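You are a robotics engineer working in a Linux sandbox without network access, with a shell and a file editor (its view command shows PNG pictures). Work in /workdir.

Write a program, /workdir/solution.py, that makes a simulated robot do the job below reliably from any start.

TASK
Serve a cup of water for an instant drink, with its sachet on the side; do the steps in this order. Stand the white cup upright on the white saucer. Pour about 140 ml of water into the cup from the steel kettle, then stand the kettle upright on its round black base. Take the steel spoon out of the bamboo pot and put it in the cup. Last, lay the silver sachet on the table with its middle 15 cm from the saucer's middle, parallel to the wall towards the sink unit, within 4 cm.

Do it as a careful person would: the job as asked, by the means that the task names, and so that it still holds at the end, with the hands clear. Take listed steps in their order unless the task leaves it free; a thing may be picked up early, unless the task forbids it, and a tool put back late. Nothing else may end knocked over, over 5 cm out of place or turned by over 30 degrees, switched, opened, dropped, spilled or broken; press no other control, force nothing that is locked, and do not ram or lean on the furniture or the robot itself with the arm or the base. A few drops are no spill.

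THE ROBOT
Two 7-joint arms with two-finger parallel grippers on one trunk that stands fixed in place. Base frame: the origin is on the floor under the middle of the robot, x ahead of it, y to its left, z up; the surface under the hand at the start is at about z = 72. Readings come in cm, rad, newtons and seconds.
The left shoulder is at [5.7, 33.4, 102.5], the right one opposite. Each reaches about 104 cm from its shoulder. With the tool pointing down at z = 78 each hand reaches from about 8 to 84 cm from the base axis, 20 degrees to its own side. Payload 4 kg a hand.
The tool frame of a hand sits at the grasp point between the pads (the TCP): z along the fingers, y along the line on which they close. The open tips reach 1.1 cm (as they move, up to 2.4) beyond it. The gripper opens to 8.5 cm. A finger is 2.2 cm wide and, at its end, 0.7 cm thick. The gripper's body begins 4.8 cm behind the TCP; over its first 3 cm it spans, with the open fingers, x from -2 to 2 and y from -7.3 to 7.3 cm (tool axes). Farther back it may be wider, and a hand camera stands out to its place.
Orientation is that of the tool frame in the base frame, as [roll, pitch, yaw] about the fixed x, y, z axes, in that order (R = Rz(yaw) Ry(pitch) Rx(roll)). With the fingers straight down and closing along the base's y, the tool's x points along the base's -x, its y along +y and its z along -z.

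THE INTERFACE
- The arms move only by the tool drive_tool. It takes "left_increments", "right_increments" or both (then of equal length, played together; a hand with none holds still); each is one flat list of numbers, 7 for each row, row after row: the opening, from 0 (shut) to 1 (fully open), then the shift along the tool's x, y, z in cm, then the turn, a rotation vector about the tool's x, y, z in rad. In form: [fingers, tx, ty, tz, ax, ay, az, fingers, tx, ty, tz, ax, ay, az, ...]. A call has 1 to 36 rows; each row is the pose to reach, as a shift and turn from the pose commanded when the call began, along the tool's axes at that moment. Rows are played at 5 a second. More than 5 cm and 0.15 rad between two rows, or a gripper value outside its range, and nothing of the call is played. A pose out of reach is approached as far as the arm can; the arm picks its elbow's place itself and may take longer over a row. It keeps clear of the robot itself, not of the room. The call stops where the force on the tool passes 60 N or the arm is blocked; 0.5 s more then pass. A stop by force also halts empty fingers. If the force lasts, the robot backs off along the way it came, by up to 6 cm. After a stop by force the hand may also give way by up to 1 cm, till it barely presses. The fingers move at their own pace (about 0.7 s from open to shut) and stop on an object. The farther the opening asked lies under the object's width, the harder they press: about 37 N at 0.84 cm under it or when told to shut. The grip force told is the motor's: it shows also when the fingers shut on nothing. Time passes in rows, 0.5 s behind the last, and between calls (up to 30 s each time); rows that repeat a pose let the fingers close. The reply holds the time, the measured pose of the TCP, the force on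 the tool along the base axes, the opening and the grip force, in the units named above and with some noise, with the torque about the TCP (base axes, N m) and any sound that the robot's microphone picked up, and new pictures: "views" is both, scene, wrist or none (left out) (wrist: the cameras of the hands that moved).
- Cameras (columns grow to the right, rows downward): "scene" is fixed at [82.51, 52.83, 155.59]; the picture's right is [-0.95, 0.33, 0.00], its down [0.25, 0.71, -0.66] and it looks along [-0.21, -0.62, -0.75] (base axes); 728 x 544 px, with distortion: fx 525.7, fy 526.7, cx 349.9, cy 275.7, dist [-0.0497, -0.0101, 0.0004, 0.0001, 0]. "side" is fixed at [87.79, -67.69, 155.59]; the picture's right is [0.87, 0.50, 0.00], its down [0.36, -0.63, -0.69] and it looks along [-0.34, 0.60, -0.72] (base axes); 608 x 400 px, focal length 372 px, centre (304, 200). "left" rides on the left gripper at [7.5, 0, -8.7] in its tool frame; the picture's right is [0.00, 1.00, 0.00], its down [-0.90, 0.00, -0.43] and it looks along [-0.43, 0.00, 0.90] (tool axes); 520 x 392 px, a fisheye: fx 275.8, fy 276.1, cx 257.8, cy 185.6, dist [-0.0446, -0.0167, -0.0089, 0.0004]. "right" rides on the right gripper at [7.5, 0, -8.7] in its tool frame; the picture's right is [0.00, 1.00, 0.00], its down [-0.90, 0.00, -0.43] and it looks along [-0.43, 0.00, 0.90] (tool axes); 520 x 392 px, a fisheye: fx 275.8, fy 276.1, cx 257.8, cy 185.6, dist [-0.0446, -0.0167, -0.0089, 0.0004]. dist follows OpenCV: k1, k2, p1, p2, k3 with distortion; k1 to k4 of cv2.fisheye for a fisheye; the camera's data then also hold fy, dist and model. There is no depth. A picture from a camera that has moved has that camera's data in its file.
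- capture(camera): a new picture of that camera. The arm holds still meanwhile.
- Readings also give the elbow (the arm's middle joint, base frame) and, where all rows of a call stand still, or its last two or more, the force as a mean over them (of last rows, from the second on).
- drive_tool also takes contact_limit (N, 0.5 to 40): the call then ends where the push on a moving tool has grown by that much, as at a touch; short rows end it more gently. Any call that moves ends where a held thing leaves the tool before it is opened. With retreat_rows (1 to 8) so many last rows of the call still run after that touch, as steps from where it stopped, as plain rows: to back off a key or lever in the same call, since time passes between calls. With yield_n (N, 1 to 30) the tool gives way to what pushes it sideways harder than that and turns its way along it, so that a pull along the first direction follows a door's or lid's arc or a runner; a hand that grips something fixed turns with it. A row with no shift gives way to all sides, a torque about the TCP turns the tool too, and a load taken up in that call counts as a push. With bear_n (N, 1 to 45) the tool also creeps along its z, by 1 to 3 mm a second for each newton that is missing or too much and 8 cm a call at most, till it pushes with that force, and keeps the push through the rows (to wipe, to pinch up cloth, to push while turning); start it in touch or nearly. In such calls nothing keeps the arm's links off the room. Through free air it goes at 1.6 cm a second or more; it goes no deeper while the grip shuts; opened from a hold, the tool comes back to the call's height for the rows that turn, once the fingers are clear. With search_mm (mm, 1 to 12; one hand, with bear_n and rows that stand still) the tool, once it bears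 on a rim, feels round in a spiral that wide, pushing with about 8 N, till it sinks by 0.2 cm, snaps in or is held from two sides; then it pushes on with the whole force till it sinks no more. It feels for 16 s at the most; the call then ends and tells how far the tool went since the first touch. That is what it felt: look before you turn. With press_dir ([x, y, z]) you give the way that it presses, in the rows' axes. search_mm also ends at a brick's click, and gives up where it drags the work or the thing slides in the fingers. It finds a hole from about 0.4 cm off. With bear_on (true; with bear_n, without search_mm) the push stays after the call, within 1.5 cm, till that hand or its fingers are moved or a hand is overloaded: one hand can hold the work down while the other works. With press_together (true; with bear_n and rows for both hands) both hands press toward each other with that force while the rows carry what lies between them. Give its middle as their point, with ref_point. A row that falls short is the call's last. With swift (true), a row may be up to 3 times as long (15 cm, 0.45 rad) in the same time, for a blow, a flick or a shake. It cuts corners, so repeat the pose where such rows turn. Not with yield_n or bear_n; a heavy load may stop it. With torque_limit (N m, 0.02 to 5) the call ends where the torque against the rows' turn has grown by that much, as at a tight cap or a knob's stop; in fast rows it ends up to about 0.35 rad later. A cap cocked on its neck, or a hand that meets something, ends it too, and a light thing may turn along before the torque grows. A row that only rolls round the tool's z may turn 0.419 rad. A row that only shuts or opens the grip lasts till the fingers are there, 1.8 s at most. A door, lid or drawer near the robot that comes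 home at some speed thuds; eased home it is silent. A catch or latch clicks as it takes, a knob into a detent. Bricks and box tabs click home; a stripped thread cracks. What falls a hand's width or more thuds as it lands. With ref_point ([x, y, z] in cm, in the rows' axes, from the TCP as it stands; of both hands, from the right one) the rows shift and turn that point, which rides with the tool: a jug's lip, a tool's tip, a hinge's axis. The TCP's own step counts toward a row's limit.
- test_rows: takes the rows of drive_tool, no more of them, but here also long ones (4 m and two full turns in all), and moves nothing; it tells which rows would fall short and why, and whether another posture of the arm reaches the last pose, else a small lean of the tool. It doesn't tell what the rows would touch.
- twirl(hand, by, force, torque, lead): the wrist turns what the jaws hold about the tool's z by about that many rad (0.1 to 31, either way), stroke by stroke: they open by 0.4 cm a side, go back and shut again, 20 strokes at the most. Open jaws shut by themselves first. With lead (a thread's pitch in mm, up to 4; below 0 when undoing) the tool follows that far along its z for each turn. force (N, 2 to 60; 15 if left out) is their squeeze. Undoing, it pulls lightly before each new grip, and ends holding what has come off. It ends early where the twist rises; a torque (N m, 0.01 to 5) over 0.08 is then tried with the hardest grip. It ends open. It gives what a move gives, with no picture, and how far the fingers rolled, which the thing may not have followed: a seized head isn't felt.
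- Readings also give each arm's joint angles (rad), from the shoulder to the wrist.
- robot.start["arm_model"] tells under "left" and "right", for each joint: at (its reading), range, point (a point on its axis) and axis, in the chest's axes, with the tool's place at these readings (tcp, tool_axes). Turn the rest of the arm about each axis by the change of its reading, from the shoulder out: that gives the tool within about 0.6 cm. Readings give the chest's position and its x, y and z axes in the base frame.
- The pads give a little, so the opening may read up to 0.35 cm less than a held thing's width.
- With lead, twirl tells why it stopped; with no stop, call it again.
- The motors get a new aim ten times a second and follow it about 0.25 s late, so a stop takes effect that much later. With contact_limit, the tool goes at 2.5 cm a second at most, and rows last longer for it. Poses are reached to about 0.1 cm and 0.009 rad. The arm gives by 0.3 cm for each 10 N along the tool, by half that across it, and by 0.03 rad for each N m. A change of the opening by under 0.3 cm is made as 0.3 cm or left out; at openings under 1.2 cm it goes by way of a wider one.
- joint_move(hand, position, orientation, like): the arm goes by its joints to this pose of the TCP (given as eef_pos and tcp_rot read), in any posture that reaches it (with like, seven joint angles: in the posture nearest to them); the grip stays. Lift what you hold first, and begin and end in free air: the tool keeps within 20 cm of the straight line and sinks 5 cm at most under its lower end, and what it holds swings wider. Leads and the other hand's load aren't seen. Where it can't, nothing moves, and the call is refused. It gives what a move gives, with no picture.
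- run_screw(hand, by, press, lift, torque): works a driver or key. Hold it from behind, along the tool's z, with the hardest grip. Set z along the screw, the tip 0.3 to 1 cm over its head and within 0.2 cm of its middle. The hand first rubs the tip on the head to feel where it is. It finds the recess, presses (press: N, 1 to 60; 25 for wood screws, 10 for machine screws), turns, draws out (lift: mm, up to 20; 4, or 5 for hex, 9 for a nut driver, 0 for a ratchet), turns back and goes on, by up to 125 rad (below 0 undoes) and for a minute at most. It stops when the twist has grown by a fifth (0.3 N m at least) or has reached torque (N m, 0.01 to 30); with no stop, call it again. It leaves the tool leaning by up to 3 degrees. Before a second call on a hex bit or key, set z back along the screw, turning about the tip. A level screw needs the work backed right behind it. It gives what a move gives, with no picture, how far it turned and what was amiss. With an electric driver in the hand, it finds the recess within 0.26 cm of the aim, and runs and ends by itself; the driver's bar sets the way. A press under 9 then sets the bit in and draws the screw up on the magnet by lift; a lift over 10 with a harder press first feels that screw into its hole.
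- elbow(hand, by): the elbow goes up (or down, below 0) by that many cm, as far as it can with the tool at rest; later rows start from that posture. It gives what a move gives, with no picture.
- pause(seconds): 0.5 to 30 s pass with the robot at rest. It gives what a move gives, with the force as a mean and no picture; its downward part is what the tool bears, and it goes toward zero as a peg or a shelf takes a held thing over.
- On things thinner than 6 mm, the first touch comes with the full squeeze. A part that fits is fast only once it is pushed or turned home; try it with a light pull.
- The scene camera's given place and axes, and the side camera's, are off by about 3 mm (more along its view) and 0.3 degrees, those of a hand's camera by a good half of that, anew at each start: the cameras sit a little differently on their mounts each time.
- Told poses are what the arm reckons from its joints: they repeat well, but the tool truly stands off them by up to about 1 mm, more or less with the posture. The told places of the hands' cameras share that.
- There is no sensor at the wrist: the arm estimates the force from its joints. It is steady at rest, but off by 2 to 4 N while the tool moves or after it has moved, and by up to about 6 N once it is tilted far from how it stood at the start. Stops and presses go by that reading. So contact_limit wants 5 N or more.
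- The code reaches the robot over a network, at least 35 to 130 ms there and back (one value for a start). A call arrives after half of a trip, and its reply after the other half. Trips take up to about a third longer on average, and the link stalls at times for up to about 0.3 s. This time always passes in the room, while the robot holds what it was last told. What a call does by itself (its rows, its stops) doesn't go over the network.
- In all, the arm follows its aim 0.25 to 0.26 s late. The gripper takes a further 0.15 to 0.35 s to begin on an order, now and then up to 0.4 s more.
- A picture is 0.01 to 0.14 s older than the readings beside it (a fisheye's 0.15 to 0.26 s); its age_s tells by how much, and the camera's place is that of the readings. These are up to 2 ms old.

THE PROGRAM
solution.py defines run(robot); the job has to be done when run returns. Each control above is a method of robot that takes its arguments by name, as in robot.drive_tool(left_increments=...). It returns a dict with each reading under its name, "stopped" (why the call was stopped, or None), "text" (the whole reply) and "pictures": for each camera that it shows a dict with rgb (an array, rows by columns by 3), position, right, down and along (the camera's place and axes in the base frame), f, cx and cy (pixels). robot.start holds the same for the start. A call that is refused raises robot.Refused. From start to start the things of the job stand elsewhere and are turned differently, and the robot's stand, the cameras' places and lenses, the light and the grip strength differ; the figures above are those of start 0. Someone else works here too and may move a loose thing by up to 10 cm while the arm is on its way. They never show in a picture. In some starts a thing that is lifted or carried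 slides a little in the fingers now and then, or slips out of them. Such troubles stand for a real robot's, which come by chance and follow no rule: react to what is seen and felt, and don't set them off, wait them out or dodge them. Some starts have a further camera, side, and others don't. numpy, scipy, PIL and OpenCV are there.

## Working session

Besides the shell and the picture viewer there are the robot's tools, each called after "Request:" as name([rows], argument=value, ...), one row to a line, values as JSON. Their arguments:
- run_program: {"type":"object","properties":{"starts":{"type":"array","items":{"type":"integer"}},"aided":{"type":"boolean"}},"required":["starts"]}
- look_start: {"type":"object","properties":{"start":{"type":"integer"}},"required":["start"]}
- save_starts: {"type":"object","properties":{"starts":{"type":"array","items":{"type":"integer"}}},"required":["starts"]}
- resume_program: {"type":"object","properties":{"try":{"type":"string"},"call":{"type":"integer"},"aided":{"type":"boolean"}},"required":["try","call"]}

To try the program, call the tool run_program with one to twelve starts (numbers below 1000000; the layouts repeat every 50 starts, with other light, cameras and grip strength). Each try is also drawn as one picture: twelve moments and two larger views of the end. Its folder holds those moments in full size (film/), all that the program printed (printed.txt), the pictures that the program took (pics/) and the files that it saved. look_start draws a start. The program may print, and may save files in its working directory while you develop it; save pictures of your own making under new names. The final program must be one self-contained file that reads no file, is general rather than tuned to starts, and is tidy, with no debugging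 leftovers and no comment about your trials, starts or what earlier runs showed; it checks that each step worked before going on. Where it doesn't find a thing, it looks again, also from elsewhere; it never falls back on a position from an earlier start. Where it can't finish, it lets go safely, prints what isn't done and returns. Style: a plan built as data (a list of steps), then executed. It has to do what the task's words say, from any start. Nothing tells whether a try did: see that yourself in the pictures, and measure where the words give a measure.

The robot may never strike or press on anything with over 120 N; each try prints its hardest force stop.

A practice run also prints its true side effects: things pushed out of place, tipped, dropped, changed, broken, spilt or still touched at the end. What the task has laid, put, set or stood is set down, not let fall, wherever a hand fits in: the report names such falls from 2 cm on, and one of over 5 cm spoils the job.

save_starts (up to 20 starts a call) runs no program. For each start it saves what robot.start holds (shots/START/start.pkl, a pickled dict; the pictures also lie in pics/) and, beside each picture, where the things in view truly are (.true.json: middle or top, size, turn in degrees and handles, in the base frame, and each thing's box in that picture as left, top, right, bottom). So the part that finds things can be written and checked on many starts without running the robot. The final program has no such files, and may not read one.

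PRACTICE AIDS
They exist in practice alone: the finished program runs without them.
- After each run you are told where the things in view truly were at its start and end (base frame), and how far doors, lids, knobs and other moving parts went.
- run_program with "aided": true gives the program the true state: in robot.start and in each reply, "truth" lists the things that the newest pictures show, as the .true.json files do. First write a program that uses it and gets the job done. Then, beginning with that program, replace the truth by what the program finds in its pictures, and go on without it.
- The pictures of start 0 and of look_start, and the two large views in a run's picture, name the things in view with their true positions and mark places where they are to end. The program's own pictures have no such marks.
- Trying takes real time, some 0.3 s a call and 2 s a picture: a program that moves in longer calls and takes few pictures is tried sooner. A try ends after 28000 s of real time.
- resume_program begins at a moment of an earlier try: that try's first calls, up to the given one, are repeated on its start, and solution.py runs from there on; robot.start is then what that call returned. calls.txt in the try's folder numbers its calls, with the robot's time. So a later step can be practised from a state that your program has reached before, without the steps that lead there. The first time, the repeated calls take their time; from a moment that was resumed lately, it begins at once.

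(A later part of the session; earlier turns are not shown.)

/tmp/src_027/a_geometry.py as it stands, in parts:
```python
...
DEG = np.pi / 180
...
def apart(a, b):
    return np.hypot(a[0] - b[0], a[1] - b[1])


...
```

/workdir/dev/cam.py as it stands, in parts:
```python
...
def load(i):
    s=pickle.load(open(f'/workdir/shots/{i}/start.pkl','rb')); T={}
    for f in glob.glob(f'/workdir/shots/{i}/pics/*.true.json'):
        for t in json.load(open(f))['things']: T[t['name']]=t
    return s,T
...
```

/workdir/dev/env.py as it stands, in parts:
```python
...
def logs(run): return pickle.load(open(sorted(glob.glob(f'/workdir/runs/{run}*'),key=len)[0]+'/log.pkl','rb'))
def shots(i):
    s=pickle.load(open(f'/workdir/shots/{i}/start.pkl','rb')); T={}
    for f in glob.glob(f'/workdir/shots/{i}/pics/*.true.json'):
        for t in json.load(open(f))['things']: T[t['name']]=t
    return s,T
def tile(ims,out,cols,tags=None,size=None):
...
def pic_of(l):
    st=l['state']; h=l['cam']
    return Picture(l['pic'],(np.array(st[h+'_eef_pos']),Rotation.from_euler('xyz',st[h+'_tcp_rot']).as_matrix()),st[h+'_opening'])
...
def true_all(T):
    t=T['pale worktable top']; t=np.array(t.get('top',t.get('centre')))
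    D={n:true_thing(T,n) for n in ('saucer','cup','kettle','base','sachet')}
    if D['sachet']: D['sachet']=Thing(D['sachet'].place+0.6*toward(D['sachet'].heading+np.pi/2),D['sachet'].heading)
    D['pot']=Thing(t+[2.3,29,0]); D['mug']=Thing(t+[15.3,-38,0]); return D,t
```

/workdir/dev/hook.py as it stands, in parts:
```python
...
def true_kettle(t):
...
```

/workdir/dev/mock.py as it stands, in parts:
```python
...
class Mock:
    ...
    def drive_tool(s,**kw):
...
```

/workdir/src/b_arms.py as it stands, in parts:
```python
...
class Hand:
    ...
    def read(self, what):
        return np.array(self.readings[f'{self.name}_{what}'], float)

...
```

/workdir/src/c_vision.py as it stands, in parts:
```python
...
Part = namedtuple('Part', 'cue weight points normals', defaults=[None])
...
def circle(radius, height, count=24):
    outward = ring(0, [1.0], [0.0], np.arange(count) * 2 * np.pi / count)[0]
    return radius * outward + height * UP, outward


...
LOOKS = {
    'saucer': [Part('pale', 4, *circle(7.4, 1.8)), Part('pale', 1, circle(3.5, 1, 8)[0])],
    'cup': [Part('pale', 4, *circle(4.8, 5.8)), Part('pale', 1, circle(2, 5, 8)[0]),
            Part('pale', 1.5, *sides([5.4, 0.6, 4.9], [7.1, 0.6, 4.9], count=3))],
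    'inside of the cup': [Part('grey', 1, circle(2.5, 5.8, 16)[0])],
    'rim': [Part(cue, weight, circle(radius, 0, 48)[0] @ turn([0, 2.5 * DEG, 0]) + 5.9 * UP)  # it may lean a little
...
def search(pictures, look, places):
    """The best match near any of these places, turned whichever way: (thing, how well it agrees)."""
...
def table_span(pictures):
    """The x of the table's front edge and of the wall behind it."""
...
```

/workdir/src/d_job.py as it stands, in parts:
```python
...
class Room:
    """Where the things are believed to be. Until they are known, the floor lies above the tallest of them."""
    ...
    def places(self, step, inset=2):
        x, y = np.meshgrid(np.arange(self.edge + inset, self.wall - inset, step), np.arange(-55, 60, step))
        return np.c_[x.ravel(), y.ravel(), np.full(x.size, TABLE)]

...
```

Request:
resume_program(try="029_start20", call=187, aided=true)

```text
start 20: the program ran to its end; ended at 325 s after 22 calls; force stops 0; side effects: kettle is still touched; kettle does not stay where it was left; picture: runs/031_start20/film.png
truly, at the start (base frame, cm): cup middle [50.7, 42.4, 75.0], turned -83.0 degrees; saucer middle [47.0, 13.8, 72.9], turned -90.0 degrees; electric kettle middle [68.5, -16.6, 82.9], turned -93.0 degrees; kettle base top [98.8, -31.9, 73.6], turned 28.0 degrees; spoon middle [78.7, 21.1, 79.9], turned 142.0 degrees; drink sachet middle [98.5, -1.1, 72.5], turned -130.0 degrees; pale worktable top top [77.7, -9.0, 72.0], turned -90.0 degrees; kettle lid middle [68.7, -13.1, 92.6], turned to -0.0 degrees (shut 0.0, open 78.0); kettle switch middle [68.2, -23.7, 93.7], turned to 0.0 degrees (shut 0.0, open 14.0); bamboo pot middle [80.0, 20.0, 77.0], turned -90.0 degrees
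truly, at the end (base frame, cm): cup middle [47.2, 12.3, 75.5], turned -83.0 degrees; saucer middle [47.0, 13.8, 72.9], turned -90.0 degrees; electric kettle middle [97.0, -31.1, 96.4], turned 124.0 degrees; kettle base top [98.8, -31.9, 73.6], turned 28.0 degrees; spoon middle [78.7, 21.1, 79.9], turned 142.0 degrees; drink sachet middle [98.5, -1.1, 72.5], turned -130.0 degrees; pale worktable top top [77.7, -9.0, 72.0], turned -90.0 degrees; kettle switch middle [93.9, -26.5, 108.1], turned to -0.0 degrees (shut 0.0, open 14.0); kettle lid middle [99.7, -35.1, 105.5], turned to -0.0 degrees (shut 0.0, open 78.0); kettle base middle [98.8, -31.9, 73.2], turned 28.0 degrees; kettle base cord middle [107.3, -27.5, 75.2]; kettle plug middle [114.2, -37.0, 86.0], turned -90.0 degrees; mug middle [93.0, -47.0, 76.7], turned -150.0 degrees; tear strip middle [101.7, -3.7, 72.5], turned -130.0 degrees; sugar pourer middle [107.0, -51.0, 78.7], turned -70.0 degrees; lid middle [108.0, -62.0, 93.0], turned -80.0 degrees
truly, parts that move: kettle lid turns from 0 (shut) to 78 (open) degrees: -0 at the start, -0 to -0 on the way, -0 at the end; kettle switch turns from 0 (shut) to 14 (open) degrees: 0 at the start, 0 to 0 on the way, -0 at the end
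80 [-0.04 -0.03  0.4 ] [-0.01 -0.06  0.43] [-0.93  1.72 -1.52  1.83  0.38 -0.21  2.34] [ -1.7   0.4 -10.9] tq 18.1 23.4
84 [ 0.02 -0.04  0.61] [ 0.01 -0.07  0.59] [-0.87  1.73 -1.56  1.69  0.41 -0.13  2.32] [ -4.9  -1.2 -12.3] tq 19.7 25.8
87 [ 0.01 -0.08  0.66] [-0.03 -0.16  0.64] [-0.82  1.74 -1.59  1.58  0.42 -0.07  2.31] [ -5.    1.  -12.4] tq 21.0 27.6
90 [ 0.03 -0.13  0.68] [ 0.01 -0.14  0.68] [-0.76  1.75 -1.63  1.46  0.44  0.01  2.3 ] [ -2.1   1.4 -10.5] tq 22.3 29.6
92 [-0.01 -0.09  0.75] [ 0.   -0.12  0.74] [-0.72  1.76 -1.66  1.38  0.45  0.05  2.31] [ -1.2   1.1 -10.5] tq 23.3 31.0
94 [ 0.02 -0.18  0.82] [ 0.02 -0.14  0.8 ] [-0.68  1.77 -1.7   1.29  0.46  0.11  2.31] [ -0.4   1.1 -11.7] tq 24.3 32.5
95 [-0.05 -0.09  0.82] [-0.01 -0.17  0.84] [-0.66  1.77 -1.72  1.24  0.46  0.13  2.32] [ -1.5   1.3 -11.6] tq 24.7 33.3
96 [-0.01 -0.03  0.82] [ 0.01 -0.11  0.82] [-0.63  1.78 -1.73  1.2   0.47  0.16  2.33] [ -2.6   0.4 -10.3] tq 25.3 34.0
97 [ 0.01 -0.2   0.88] [-0.01 -0.18  0.88] [-0.61  1.78 -1.75  1.15  0.47  0.19  2.34] [ -3.5  -0.6 -11.4] tq 25.8 34.8
98 [ 0.   -0.16  0.87] [-0.01 -0.17  0.89] [-0.59  1.77 -1.75  1.1   0.39  0.21  2.41] [-2.5  2.2 -9.6] tq 26.3 35.5
99 [-0.01 -0.11  0.82] [ 0.   -0.15  0.63] [-0.56  1.77 -1.77  1.04  0.4   0.24  2.42] [ -3.2  -0.4 -11.2] tq 26.8 36.4
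```

```bash
cd /workdir; export OMP_NUM_THREADS=1
cat > /tmp/a.py <<'E'
exec(open('/workdir/dev/env.py').read())
ims=[];tags=[]
for r in ('029_start20','029_start39','029_start75','028_start22','028_start40','026_start19'):
    L=logs(r)
    for i,l in enumerate(L):
        if l['tag']=='base': ims.append(l['pic']['rgb'].astype(float)**0.7*255**0.3); tags.append(r+' %d'%i); break
tile(ims,'/tmp/v.png',3,tags)
for i in range(50):
    s_,T=shots(i); D,t=true_all(T)
    d=np.hypot(*(D['base'].place[:2]-[5.7,-33.4]))
    if d>82: print(i,'d%.0f'%d,'rel',(D['base'].place-t)[:2].round(0),'yaw',T['kettle base']['yaw'],'plug',(np.array(T['kettle plug']['centre'])-D['base'].place).round(0) if 'kettle plug' in T else None,'cord',T.get('kettle base cord',{}).get('size'),'kettle',(D['kettle'].place-D['base'].place)[:2].round(0),'sachet',(D['sachet'].place-D['base'].place)[:2].round(0),'saucer',(D['saucer'].place-D['base'].place)[:2].round(0))
E
python3 /tmp/a.py
```

```text
0 d90 rel [ 18. -17.] yaw 162.0 plug None cord None kettle [-45.  -7.] sachet [-15.  30.] saucer [-48.  33.]
1 d86 rel [18. -8.] yaw -114.0 plug None cord None kettle [-46. -17.] sachet [-27.  23.] saucer [-48.  14.]
2 d83 rel [ 21. -23.] yaw -1.0 plug None cord None kettle [-48.   2.] sachet [-19.  15.] saucer [-53.  29.]
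3 d89 rel [ 21. -11.] yaw 103.0 plug None cord None kettle [-38.  -8.] sachet [-23.  -2.] saucer [-29.  22.]
4 d88 rel [ 21. -23.] yaw -9.0 plug None cord None kettle [-41.   1.] sachet [ 1. 37.] saucer [-41.  40.]
6 d88 rel [ 24. -14.] yaw 87.0 plug None cord None kettle [-52.  -9.] sachet [-22.  10.] saucer [-51.  28.]
8 d88 rel [ 21. -21.] yaw 62.0 plug None cord None kettle [-36. -10.] sachet [-27.  45.] saucer [-34.  34.]
9 d93 rel [ 20. -15.] yaw 50.0 plug None cord None kettle [-44.  -5.] sachet [-33.  46.] saucer [-50.  17.]
10 d93 rel [ 21. -23.] yaw 47.0 plug None cord None kettle [-39.  -4.] sachet [-7. 28.] saucer [-42.  31.]
11 d82 rel [ 20. -24.] yaw 56.0 plug None cord None kettle [-33.  11.] sachet [-20.  33.] saucer [-32.  36.]
12 d93 rel [25. -6.] yaw -119.0 plug None cord None kettle [-50.  -4.] sachet [-17.   6.] saucer [-46.  19.]
14 d88 rel [ 21. -23.] yaw 36.0 plug None cord None kettle [-48.   5.] sachet [ 4. 41.] saucer [-46.  35.]
15 d83 rel [ 21. -23.] yaw 47.0 plug None cord None kettle [-47.  15.] sachet [-4. 45.] saucer [-38.  43.]
16 d97 rel [27. -4.] yaw -18.0 plug None cord None kettle [-57. -20.] sachet [-18.   9.] saucer [-35.  10.]
17 d85 rel [17. -9.] yaw -74.0 plug None cord None kettle [-28. -18.] sachet [-4. 22.] saucer [-25.  22.]
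18 d91 rel [28. -9.] yaw 65.0 plug None cord None kettle [-39. -16.] sachet [-27.   9.] saucer [-40.  21.]
19 d85 rel [ 18. -16.] yaw -138.0 plug None cord None kettle [-30.  -5.] sachet [ 6. 19.] saucer [-33.  47.]
20 d93 rel [ 21. -23.] yaw 28.0 plug None cord None kettle [-30.  19.] sachet [ 0. 30.] saucer [-52.  46.]
21 d93 rel [ 25. -12.] yaw 52.0 plug None cord None kettle [-45. -19.] sachet [-5. 22.] saucer [-43.  34.]
23 d88 rel [ 20. -21.] yaw 77.0 plug None cord None kettle [-48.  28.] sachet [ 0. 42.] saucer [-24.  34.]
25 d88 rel [19. -8.] yaw 121.0 plug None cord None kettle [-38. -11.] sachet [-7. 40.] saucer [-47.  22.]
26 d91 rel [ 23. -10.] yaw -132.0 plug None cord None kettle [-43. -15.] sachet [-3. 14.] saucer [-42.  19.]
27 d85 rel [ 17. -13.] yaw 168.0 plug None cord None kettle [-39.   5.] sachet [-8. 30.] saucer [-37.  29.]
28 d85 rel [ 17. -15.] yaw 21.0 plug None cord None kettle [-41. -15.] sachet [-6. 31.] saucer [-24.  29.]
31 d83 rel [ 21. -23.] yaw -2.0 plug None cord None kettle [-34.   4.] sachet [-0. 38.] saucer [-26.  36.]
32 d88 rel [ 21. -21.] yaw 110.0 plug None cord None kettle [-46.   7.] sachet [-4. 53.] saucer [-31.  35.]
33 d95 rel [26. -8.] yaw 179.0 plug None cord None kettle [-46. -15.] sachet [-27.  19.] saucer [-47.  25.]
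34 d94 rel [26. -8.] yaw 179.0 plug None cord None kettle [-51. -12.] sachet [-17.   5.] saucer [-46.  26.]
35 d92 rel [23. -8.] yaw -118.0 plug None cord None kettle [-48. -17.] sachet [-22.  14.] saucer [-41.  36.]
36 d82 rel [ 15. -14.] yaw -166.0 plug None cord None kettle [-34.  -9.] sachet [-0. 34.] saucer [-24.  29.]
37 d88 rel [ 21. -23.] yaw -51.0 plug None cord None kettle [-51.   9.] sachet [-25.  15.] saucer [-40.  40.]
38 d96 rel [ 28. -14.] yaw -6.0 plug None cord None kettle [-51.  -8.] sachet [-14.  23.] saucer [-48.  28.]
40 d82 rel [ 15. -16.] yaw -17.0 plug None cord None kettle [-37.   9.] sachet [ 4. 10.] saucer [-36.  32.]
41 d88 rel [ 21. -23.] yaw -18.0 plug None cord None kettle [-49.  10.] sachet [-7. 17.] saucer [-36.  32.]
42 d84 rel [ 14. -10.] yaw -67.0 plug None cord None kettle [-29. -19.] sachet [-2. 22.] saucer [-28.  22.]
43 d84 rel [19. -4.] yaw -92.0 plug None cord None kettle [-45. -22.] sachet [-18.  -3.] saucer [-49.  34.]
44 d94 rel [25. -4.] yaw 119.0 plug None cord None kettle [-37. -23.] sachet [-12.  26.] saucer [-51.  19.]
45 d90 rel [22. -7.] yaw 113.0 plug None cord None kettle [-40.  -6.] sachet [-18.  19.] saucer [-52.  20.]
46 d87 rel [ 20. -21.] yaw 82.0 plug None cord None kettle [-51.  15.] sachet [-29.  23.] saucer [-50.  39.]
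47 d83 rel [ 21. -23.] yaw 32.0 plug None cord None kettle [-36.   3.] sachet [ 7. 41.] saucer [-44.  40.]
49 d86 rel [23. -9.] yaw 179.0 plug None cord None kettle [-41. -19.] sachet [ 1. 36.] saucer [-32.  21.]
```

View /tmp/v.png

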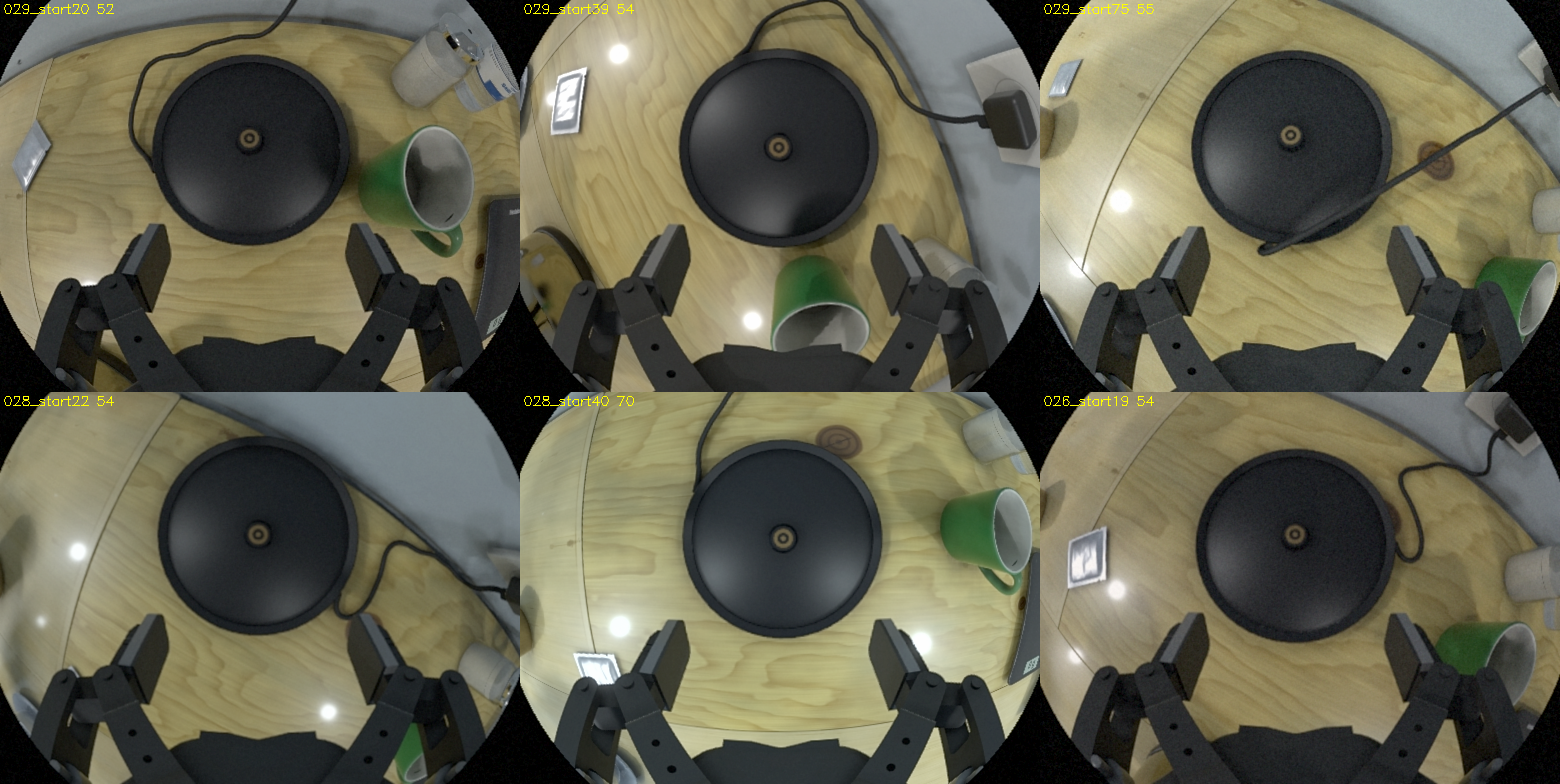

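```bash
cd /workdir; export OMP_NUM_THREADS=1; cat > /tmp/a.py <<'E'
exec(open('/workdir/dev/env.py').read())
ims=[];tags=[]
L=logs('029_start75')
for i,l in enumerate(L):
    T=l['truth']
    if i>=53 and 'electric kettle' in T and l['cam']=='right':
        k=true_kettle(T)
        print(i,l['tag'],k and (k[0],np.arccos(k[1][2,2])/DEG),T['electric kettle']['foot_top_z'],T.get('kettle base',{}).get('centre'),T.get('kettle base',{}).get('yaw'),T.get('kettle base cord'))
        if k and k[0][0]>80: ims.append(l['pic']['rgb'].astype(float)**0.7*255**0.3); tags.append(i)
import glob
f=sorted(glob.glob('/workdir/runs/029_start75/film/*')); print(f[-4:])
ims=ims[:2]+[cv2.imread(f[-3])[:,:,::-1].astype(float)**0.7*255**0.3]; tags=tags[:2]+['film']
tile(ims,'/tmp/v.png',3,tags,size=(520,392))
E
python3 /tmp/a.py
```

```text
55 base (array([ 51.4 , -24.54,  72.02]), np.float64(0.25748358542243427)) [72.0, 93.7] [91.5, -12.2, 73.2] 121.0 {'name': 'kettle base cord', 'centre': [94.6, -23.2, 77.5], 'corners': [[108.2, -31.7, 82.4], [81.5, -14.7, 73.2], [81.5, -15.0, 73.9], [108.1, -32.0, 83.0]], 'top_z': 83.0}
56 kettle (array([ 51.42, -24.6 ,  72.02]), np.float64(0.19095733189624323)) [72.0, 93.7] None 121.0 None
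57 held kettle (array([ 51.42, -24.6 ,  72.02]), np.float64(0.19095733189624323)) [72.0, 93.7] None 121.0 None
58 kettle (array([ 91.65, -12.62,  73.93]), np.float64(2.378993729670547)) [73.5, 96.0] [91.6, -12.3, 73.2] 123.0 {'name': 'kettle base cord', 'centre': [94.8, -23.6, 76.5], 'corners': [[108.2, -31.7, 82.4], [81.7, -15.0, 73.3], [81.8, -15.4, 73.9], [108.1, -32.0, 83.0]], 'top_z': 83.0}
74 sachet (array([ 91.65, -12.62,  73.93]), np.float64(2.26383270948676)) [73.5, 96.0] None 123.0 None
75 sachet (array([ 91.65, -12.62,  73.93]), np.float64(2.26383270948676)) [73.5, 96.0] None 123.0 None
76 held sachet (array([ 91.65, -12.62,  73.93]), np.float64(2.26383270948676)) [73.5, 96.0] None 123.0 None
['/workdir/runs/029_start75/film/08_250s.png', '/workdir/runs/029_start75/film/09_318s.png', '/workdir/runs/029_start75/film/10_398s.png', '/workdir/runs/029_start75/film/11_486s.png']
```

View /tmp/v.png

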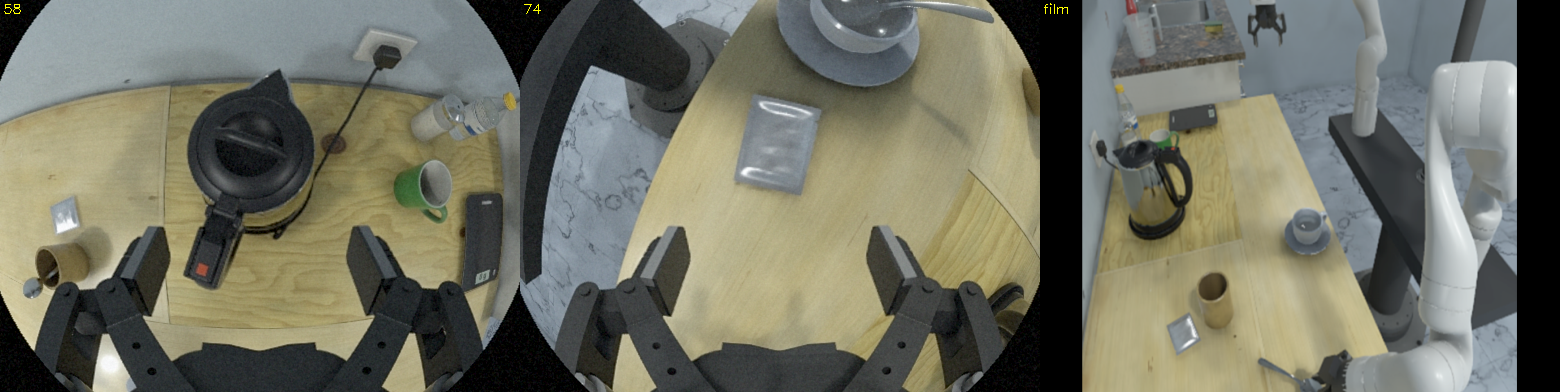

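```bash
cd /workdir; export OMP_NUM_THREADS=1
cat > /tmp/a.py <<'E'
exec(open('/workdir/dev/env.py').read())
import glob,os
ims=[];tags=[]
for r in sorted(glob.glob('/workdir/runs/02[6-9]*')):
    if not os.path.exists(r+'/log.pkl'): continue
    L=pickle.load(open(r+'/log.pkl','rb'))
    m=[l['truth']['mug'] for l in L if 'mug' in l['truth']]; e=[l['things']['mug'] for l in L if 'things' in l and 'mug' in l['things']]
    if m and e: print(r[-11:],e[0][0]-np.array(m[0]['centre']),m[0]['yaw'],m[0].get('size'),m[0].get('handles'))
    if len(ims)<6 and r[-14:-11] in('028','029') or r[-13:-10] in ('028','029') and len(ims)<6: ims.append(L[3]['pic']['rgb'].astype(float)**0.7*255**0.3)
print(m[0])
tile(ims,'/tmp/v.png',3)
E
python3 /tmp/a.py
```

```text
026_start19 [ 0.26  1.87 -4.7 ] -150.0 [11.6, 7.8, 9.5] [[83.3, -54.7, 77.5]]
026_start48 [ 0.42  1.19 -4.7 ] -150.0 [11.6, 7.8, 9.5] [[83.4, -49.7, 77.5]]
027_start19 [ 0.32  1.73 -4.7 ] -150.0 [11.6, 7.8, 9.5] [[83.3, -54.7, 77.5]]
027_start48 [ 0.51  1.13 -4.7 ] -150.0 [11.6, 7.8, 9.5] [[83.4, -49.7, 77.5]]
028_start22 [ 1.53 -0.08 -4.7 ] -150.0 [11.6, 7.8, 9.5] [[68.3, -54.7, 77.5]]
028_start25 [ 1.52  0.68 -4.7 ] -150.0 [11.6, 7.8, 9.5] [[83.4, -44.7, 77.5]]
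028_start40 [ 1.77  0.98 -4.7 ] -150.0 [11.6, 7.8, 9.5] [[83.3, -49.7, 77.5]]
/028_start7 [ 1.19  0.8  -4.7 ] -150.0 [11.6, 7.8, 9.5] [[68.3, -54.7, 77.5]]
029_start20 [ 1.38  0.52 -4.7 ] -150.0 [11.6, 7.8, 9.5] [[88.3, -49.7, 77.5]]
029_start39 [ 1.94 -0.04 -4.7 ] -150.0 [11.6, 7.8, 9.5] [[68.3, -54.7, 77.5]]
/029_start7 [ 1.12  1.   -4.7 ] -150.0 [11.6, 7.8, 9.5] [[68.3, -54.7, 77.5]]
029_start75 [ 1.22  0.97 -4.7 ] -150.0 [11.6, 7.8, 9.5] [[83.3, -44.7, 77.5]]
{'name': 'mug', 'centre': [88.0, -42.0, 76.7], 'size': [11.6, 7.8, 9.5], 'yaw': -150.0, 'tilt': 0, 'foot_top_z': [72.0, 81.5], 'handles': [[83.3, -44.7, 77.5]]}Traceback (most recent call last):
  File "/tmp/a.py", line 11, in <module>
    tile(ims,'/tmp/v.png',3)
    ~~~~^^^^^^^^^^^^^^^^^^^^
  File "<string>", line 20, in tile
    return _nx.concatenate(arrs, 0, dtype=dtype, casting=casting)
           ~~~~~~~~~~~~~~~^^^^^^^^^^^^^^^^^^^^^^^^^^^^^^^^^^^^^^^
ValueError: need at least one array to concatenate
```

View /tmp/v.png

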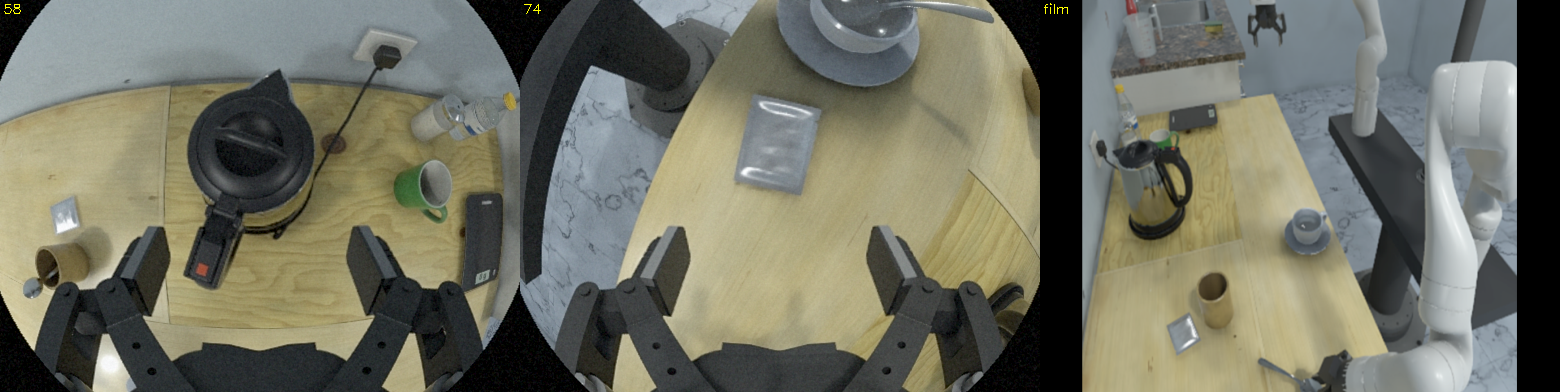

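```bash
cd /workdir; export OMP_NUM_THREADS=1; cat > /tmp/a.py <<'E'
exec(open('/workdir/dev/env.py').read())
import glob,os
V={'old':LOOKS['mug'],
 'pale':LOOKS['mug']+[Part('pale',2,*circle(3.85,9.5))],
 'pale1':LOOKS['mug']+[Part('pale',1,*circle(3.85,9.5))],
 'grey':LOOKS['mug']+[Part('grey',2,*circle(3.85,9.5))]}
R={k:[] for k in V}
for r in sorted(glob.glob('/workdir/runs/02[26-9]*')):
    if not os.path.exists(r+'/log.pkl'): continue
    L=pickle.load(open(r+'/log.pkl','rb'))
    m=[l['truth']['mug'] for l in L if 'mug' in l['truth']]
    if not m or L[3]['cam']!='right': continue
    P=[pic_of(l) for l in L[:4]]; room=Room(); room.edge,room.wall=table_span(P); ax=np.array(m[0]['centre'])+[1.65,0.95,0]
    for k in V:
        LOOKS['mug']=V[k]; t,sc=search(P,'mug',room.places(1.3)); R[k].append((apart(t.place,ax),sc))
for k in R: a=np.array(R[k]); print(k,len(a),a[:,0].round(1),'min score %.2f'%a[:,1].min())
E
python3 /tmp/a.py
```

```text
old 12 [1.7 1.3 1.5 1.1 1.  0.3 0.1 0.5 0.5 1.  0.5 0.4] min score 0.91
pale 12 [0.2 0.5 0.1 0.5 0.5 0.4 0.1 0.4 0.4 0.2 0.4 0.3] min score 0.70
pale1 12 [0.2 0.6 0.1 0.5 0.5 0.3 0.1 0.5 0.5 0.2 0.4 0.3] min score 0.72
grey 12 [1.6 1.1 1.2 1.1 0.5 0.3 0.1 0.4 0.5 0.2 0.4 0.3] min score 0.59
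```

```bash
cd /workdir; cat runs/*/trace.txt runs/*/printed.txt 2>/dev/null | grep -o "|.*\(short\|reach\|commanded\).*" | sed 's/[0-9.-]\+/N/g' | sort | uniq -c | sort -rn | cut -c1-330 | head -12
```

```text
     46 | stopped in row N (left hand): the force on the tool changed by as much as was asked; the commanded pose now lies on the row's line, as far along as the tool got
     12 | stopped in row N (right hand): the held thing left the tool; the commanded pose is now the measured one
     10 | stopped in row N (left hand): the held thing left the tool; the commanded pose is now the measured one
      6 | stopped in row N (right hand): the force on the tool changed by as much as was asked; the commanded pose now lies on the row's line, as far along as the tool got
      4 | heard: thud | stopped in row N (left hand): the held thing left the tool; the commanded pose is now the measured one
      1 | stops so far: N | stopped in row N (right hand): the arm was blocked (hand on something outside); the commanded pose is now the measured one
```

```bash
cd /workdir; cat dev/ed.py; cat > solution.py <<'E'
def run(robot):
    r=robot.drive_tool(right_increments=[x for i in range(1,19) for x in (1,-4.0*i,0,0,0,0,0)])
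    print(r['stopped'],r['right_eef_pos'],r['text'].split('chest axes')[-1][-400:])
    r=robot.drive_tool(right_increments=[1,4,0,0,0,0,0])
    print(r['stopped'],r['right_eef_pos'],r['text'].split('chest axes')[-1][-400:])
E
```

```text
import re
def sub(path, pairs):
    s=open(path).read()
    for a,b in pairs:
        assert s.count(a)==1,(path,s.count(a),a)
        s=s.replace(a,b)
    open(path,'w').write(s)
def cut(path,a,b,new):
    s=open(path).read(); i=s.index(a); j=s.index(b,i) if b else len(s); open(path,'w').write(s[:i]+new+s[j:])
```

Request:
run_program(starts=[20], aided=true)

```text
start 20: the program ran to its end; ended at 4 s after 2 calls; force stops 0; side effects: none; picture: runs/032_start20/film.png
truly, at the start (base frame, cm): cup middle [50.7, 42.4, 75.0], turned -83.0 degrees; saucer middle [47.0, 13.8, 72.9], turned -90.0 degrees; electric kettle middle [68.5, -16.6, 82.9], turned -93.0 degrees; kettle base top [98.8, -31.9, 73.6], turned 28.0 degrees; spoon middle [78.7, 21.1, 79.9], turned 142.0 degrees; drink sachet middle [98.5, -1.1, 72.5], turned -130.0 degrees; pale worktable top top [77.7, -9.0, 72.0], turned -90.0 degrees; kettle lid middle [68.7, -13.1, 92.6], turned to -0.0 degrees (shut 0.0, open 78.0); kettle switch middle [68.2, -23.7, 93.7], turned to 0.0 degrees (shut 0.0, open 14.0); bamboo pot middle [80.0, 20.0, 77.0], turned -90.0 degrees
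truly, at the end (base frame, cm): cup middle [50.7, 42.4, 75.0], turned -83.0 degrees; saucer middle [47.0, 13.8, 72.9], turned -90.0 degrees; electric kettle middle [68.5, -16.6, 82.9], turned -93.0 degrees; kettle base top [98.8, -31.9, 73.6], turned 28.0 degrees; spoon middle [78.7, 21.1, 79.9], turned 142.0 degrees; drink sachet middle [98.5, -1.1, 72.5], turned -130.0 degrees; pale worktable top top [77.7, -9.0, 72.0], turned -90.0 degrees; kettle lid middle [68.7, -13.1, 92.6], turned to -0.0 degrees (shut 0.0, open 78.0); kettle switch middle [68.2, -23.7, 93.7], turned to 0.0 degrees (shut 0.0, open 14.0); bamboo pot middle [80.0, 20.0, 77.0], turned -90.0 degrees
truly, parts that move: kettle lid turns from 0 (shut) to 78 (open) degrees: -0 at the start, -0 to -0 on the way, -0 at the end; kettle switch turns from 0 (shut) to 14 (open) degrees: 0 at the start, 0 to 0 on the way, 0 at the end
None [64.73, -12.36, 110.31] : [[1.0, 0.0, 0.0], [0.0, 1.0, 0.0], [0.0, 0.0, 1.0]]
None [60.78, -12.38, 110.33] : [[1.0, 0.0, 0.0], [0.0, 1.0, 0.0], [0.0, 0.0, 1.0]]
```

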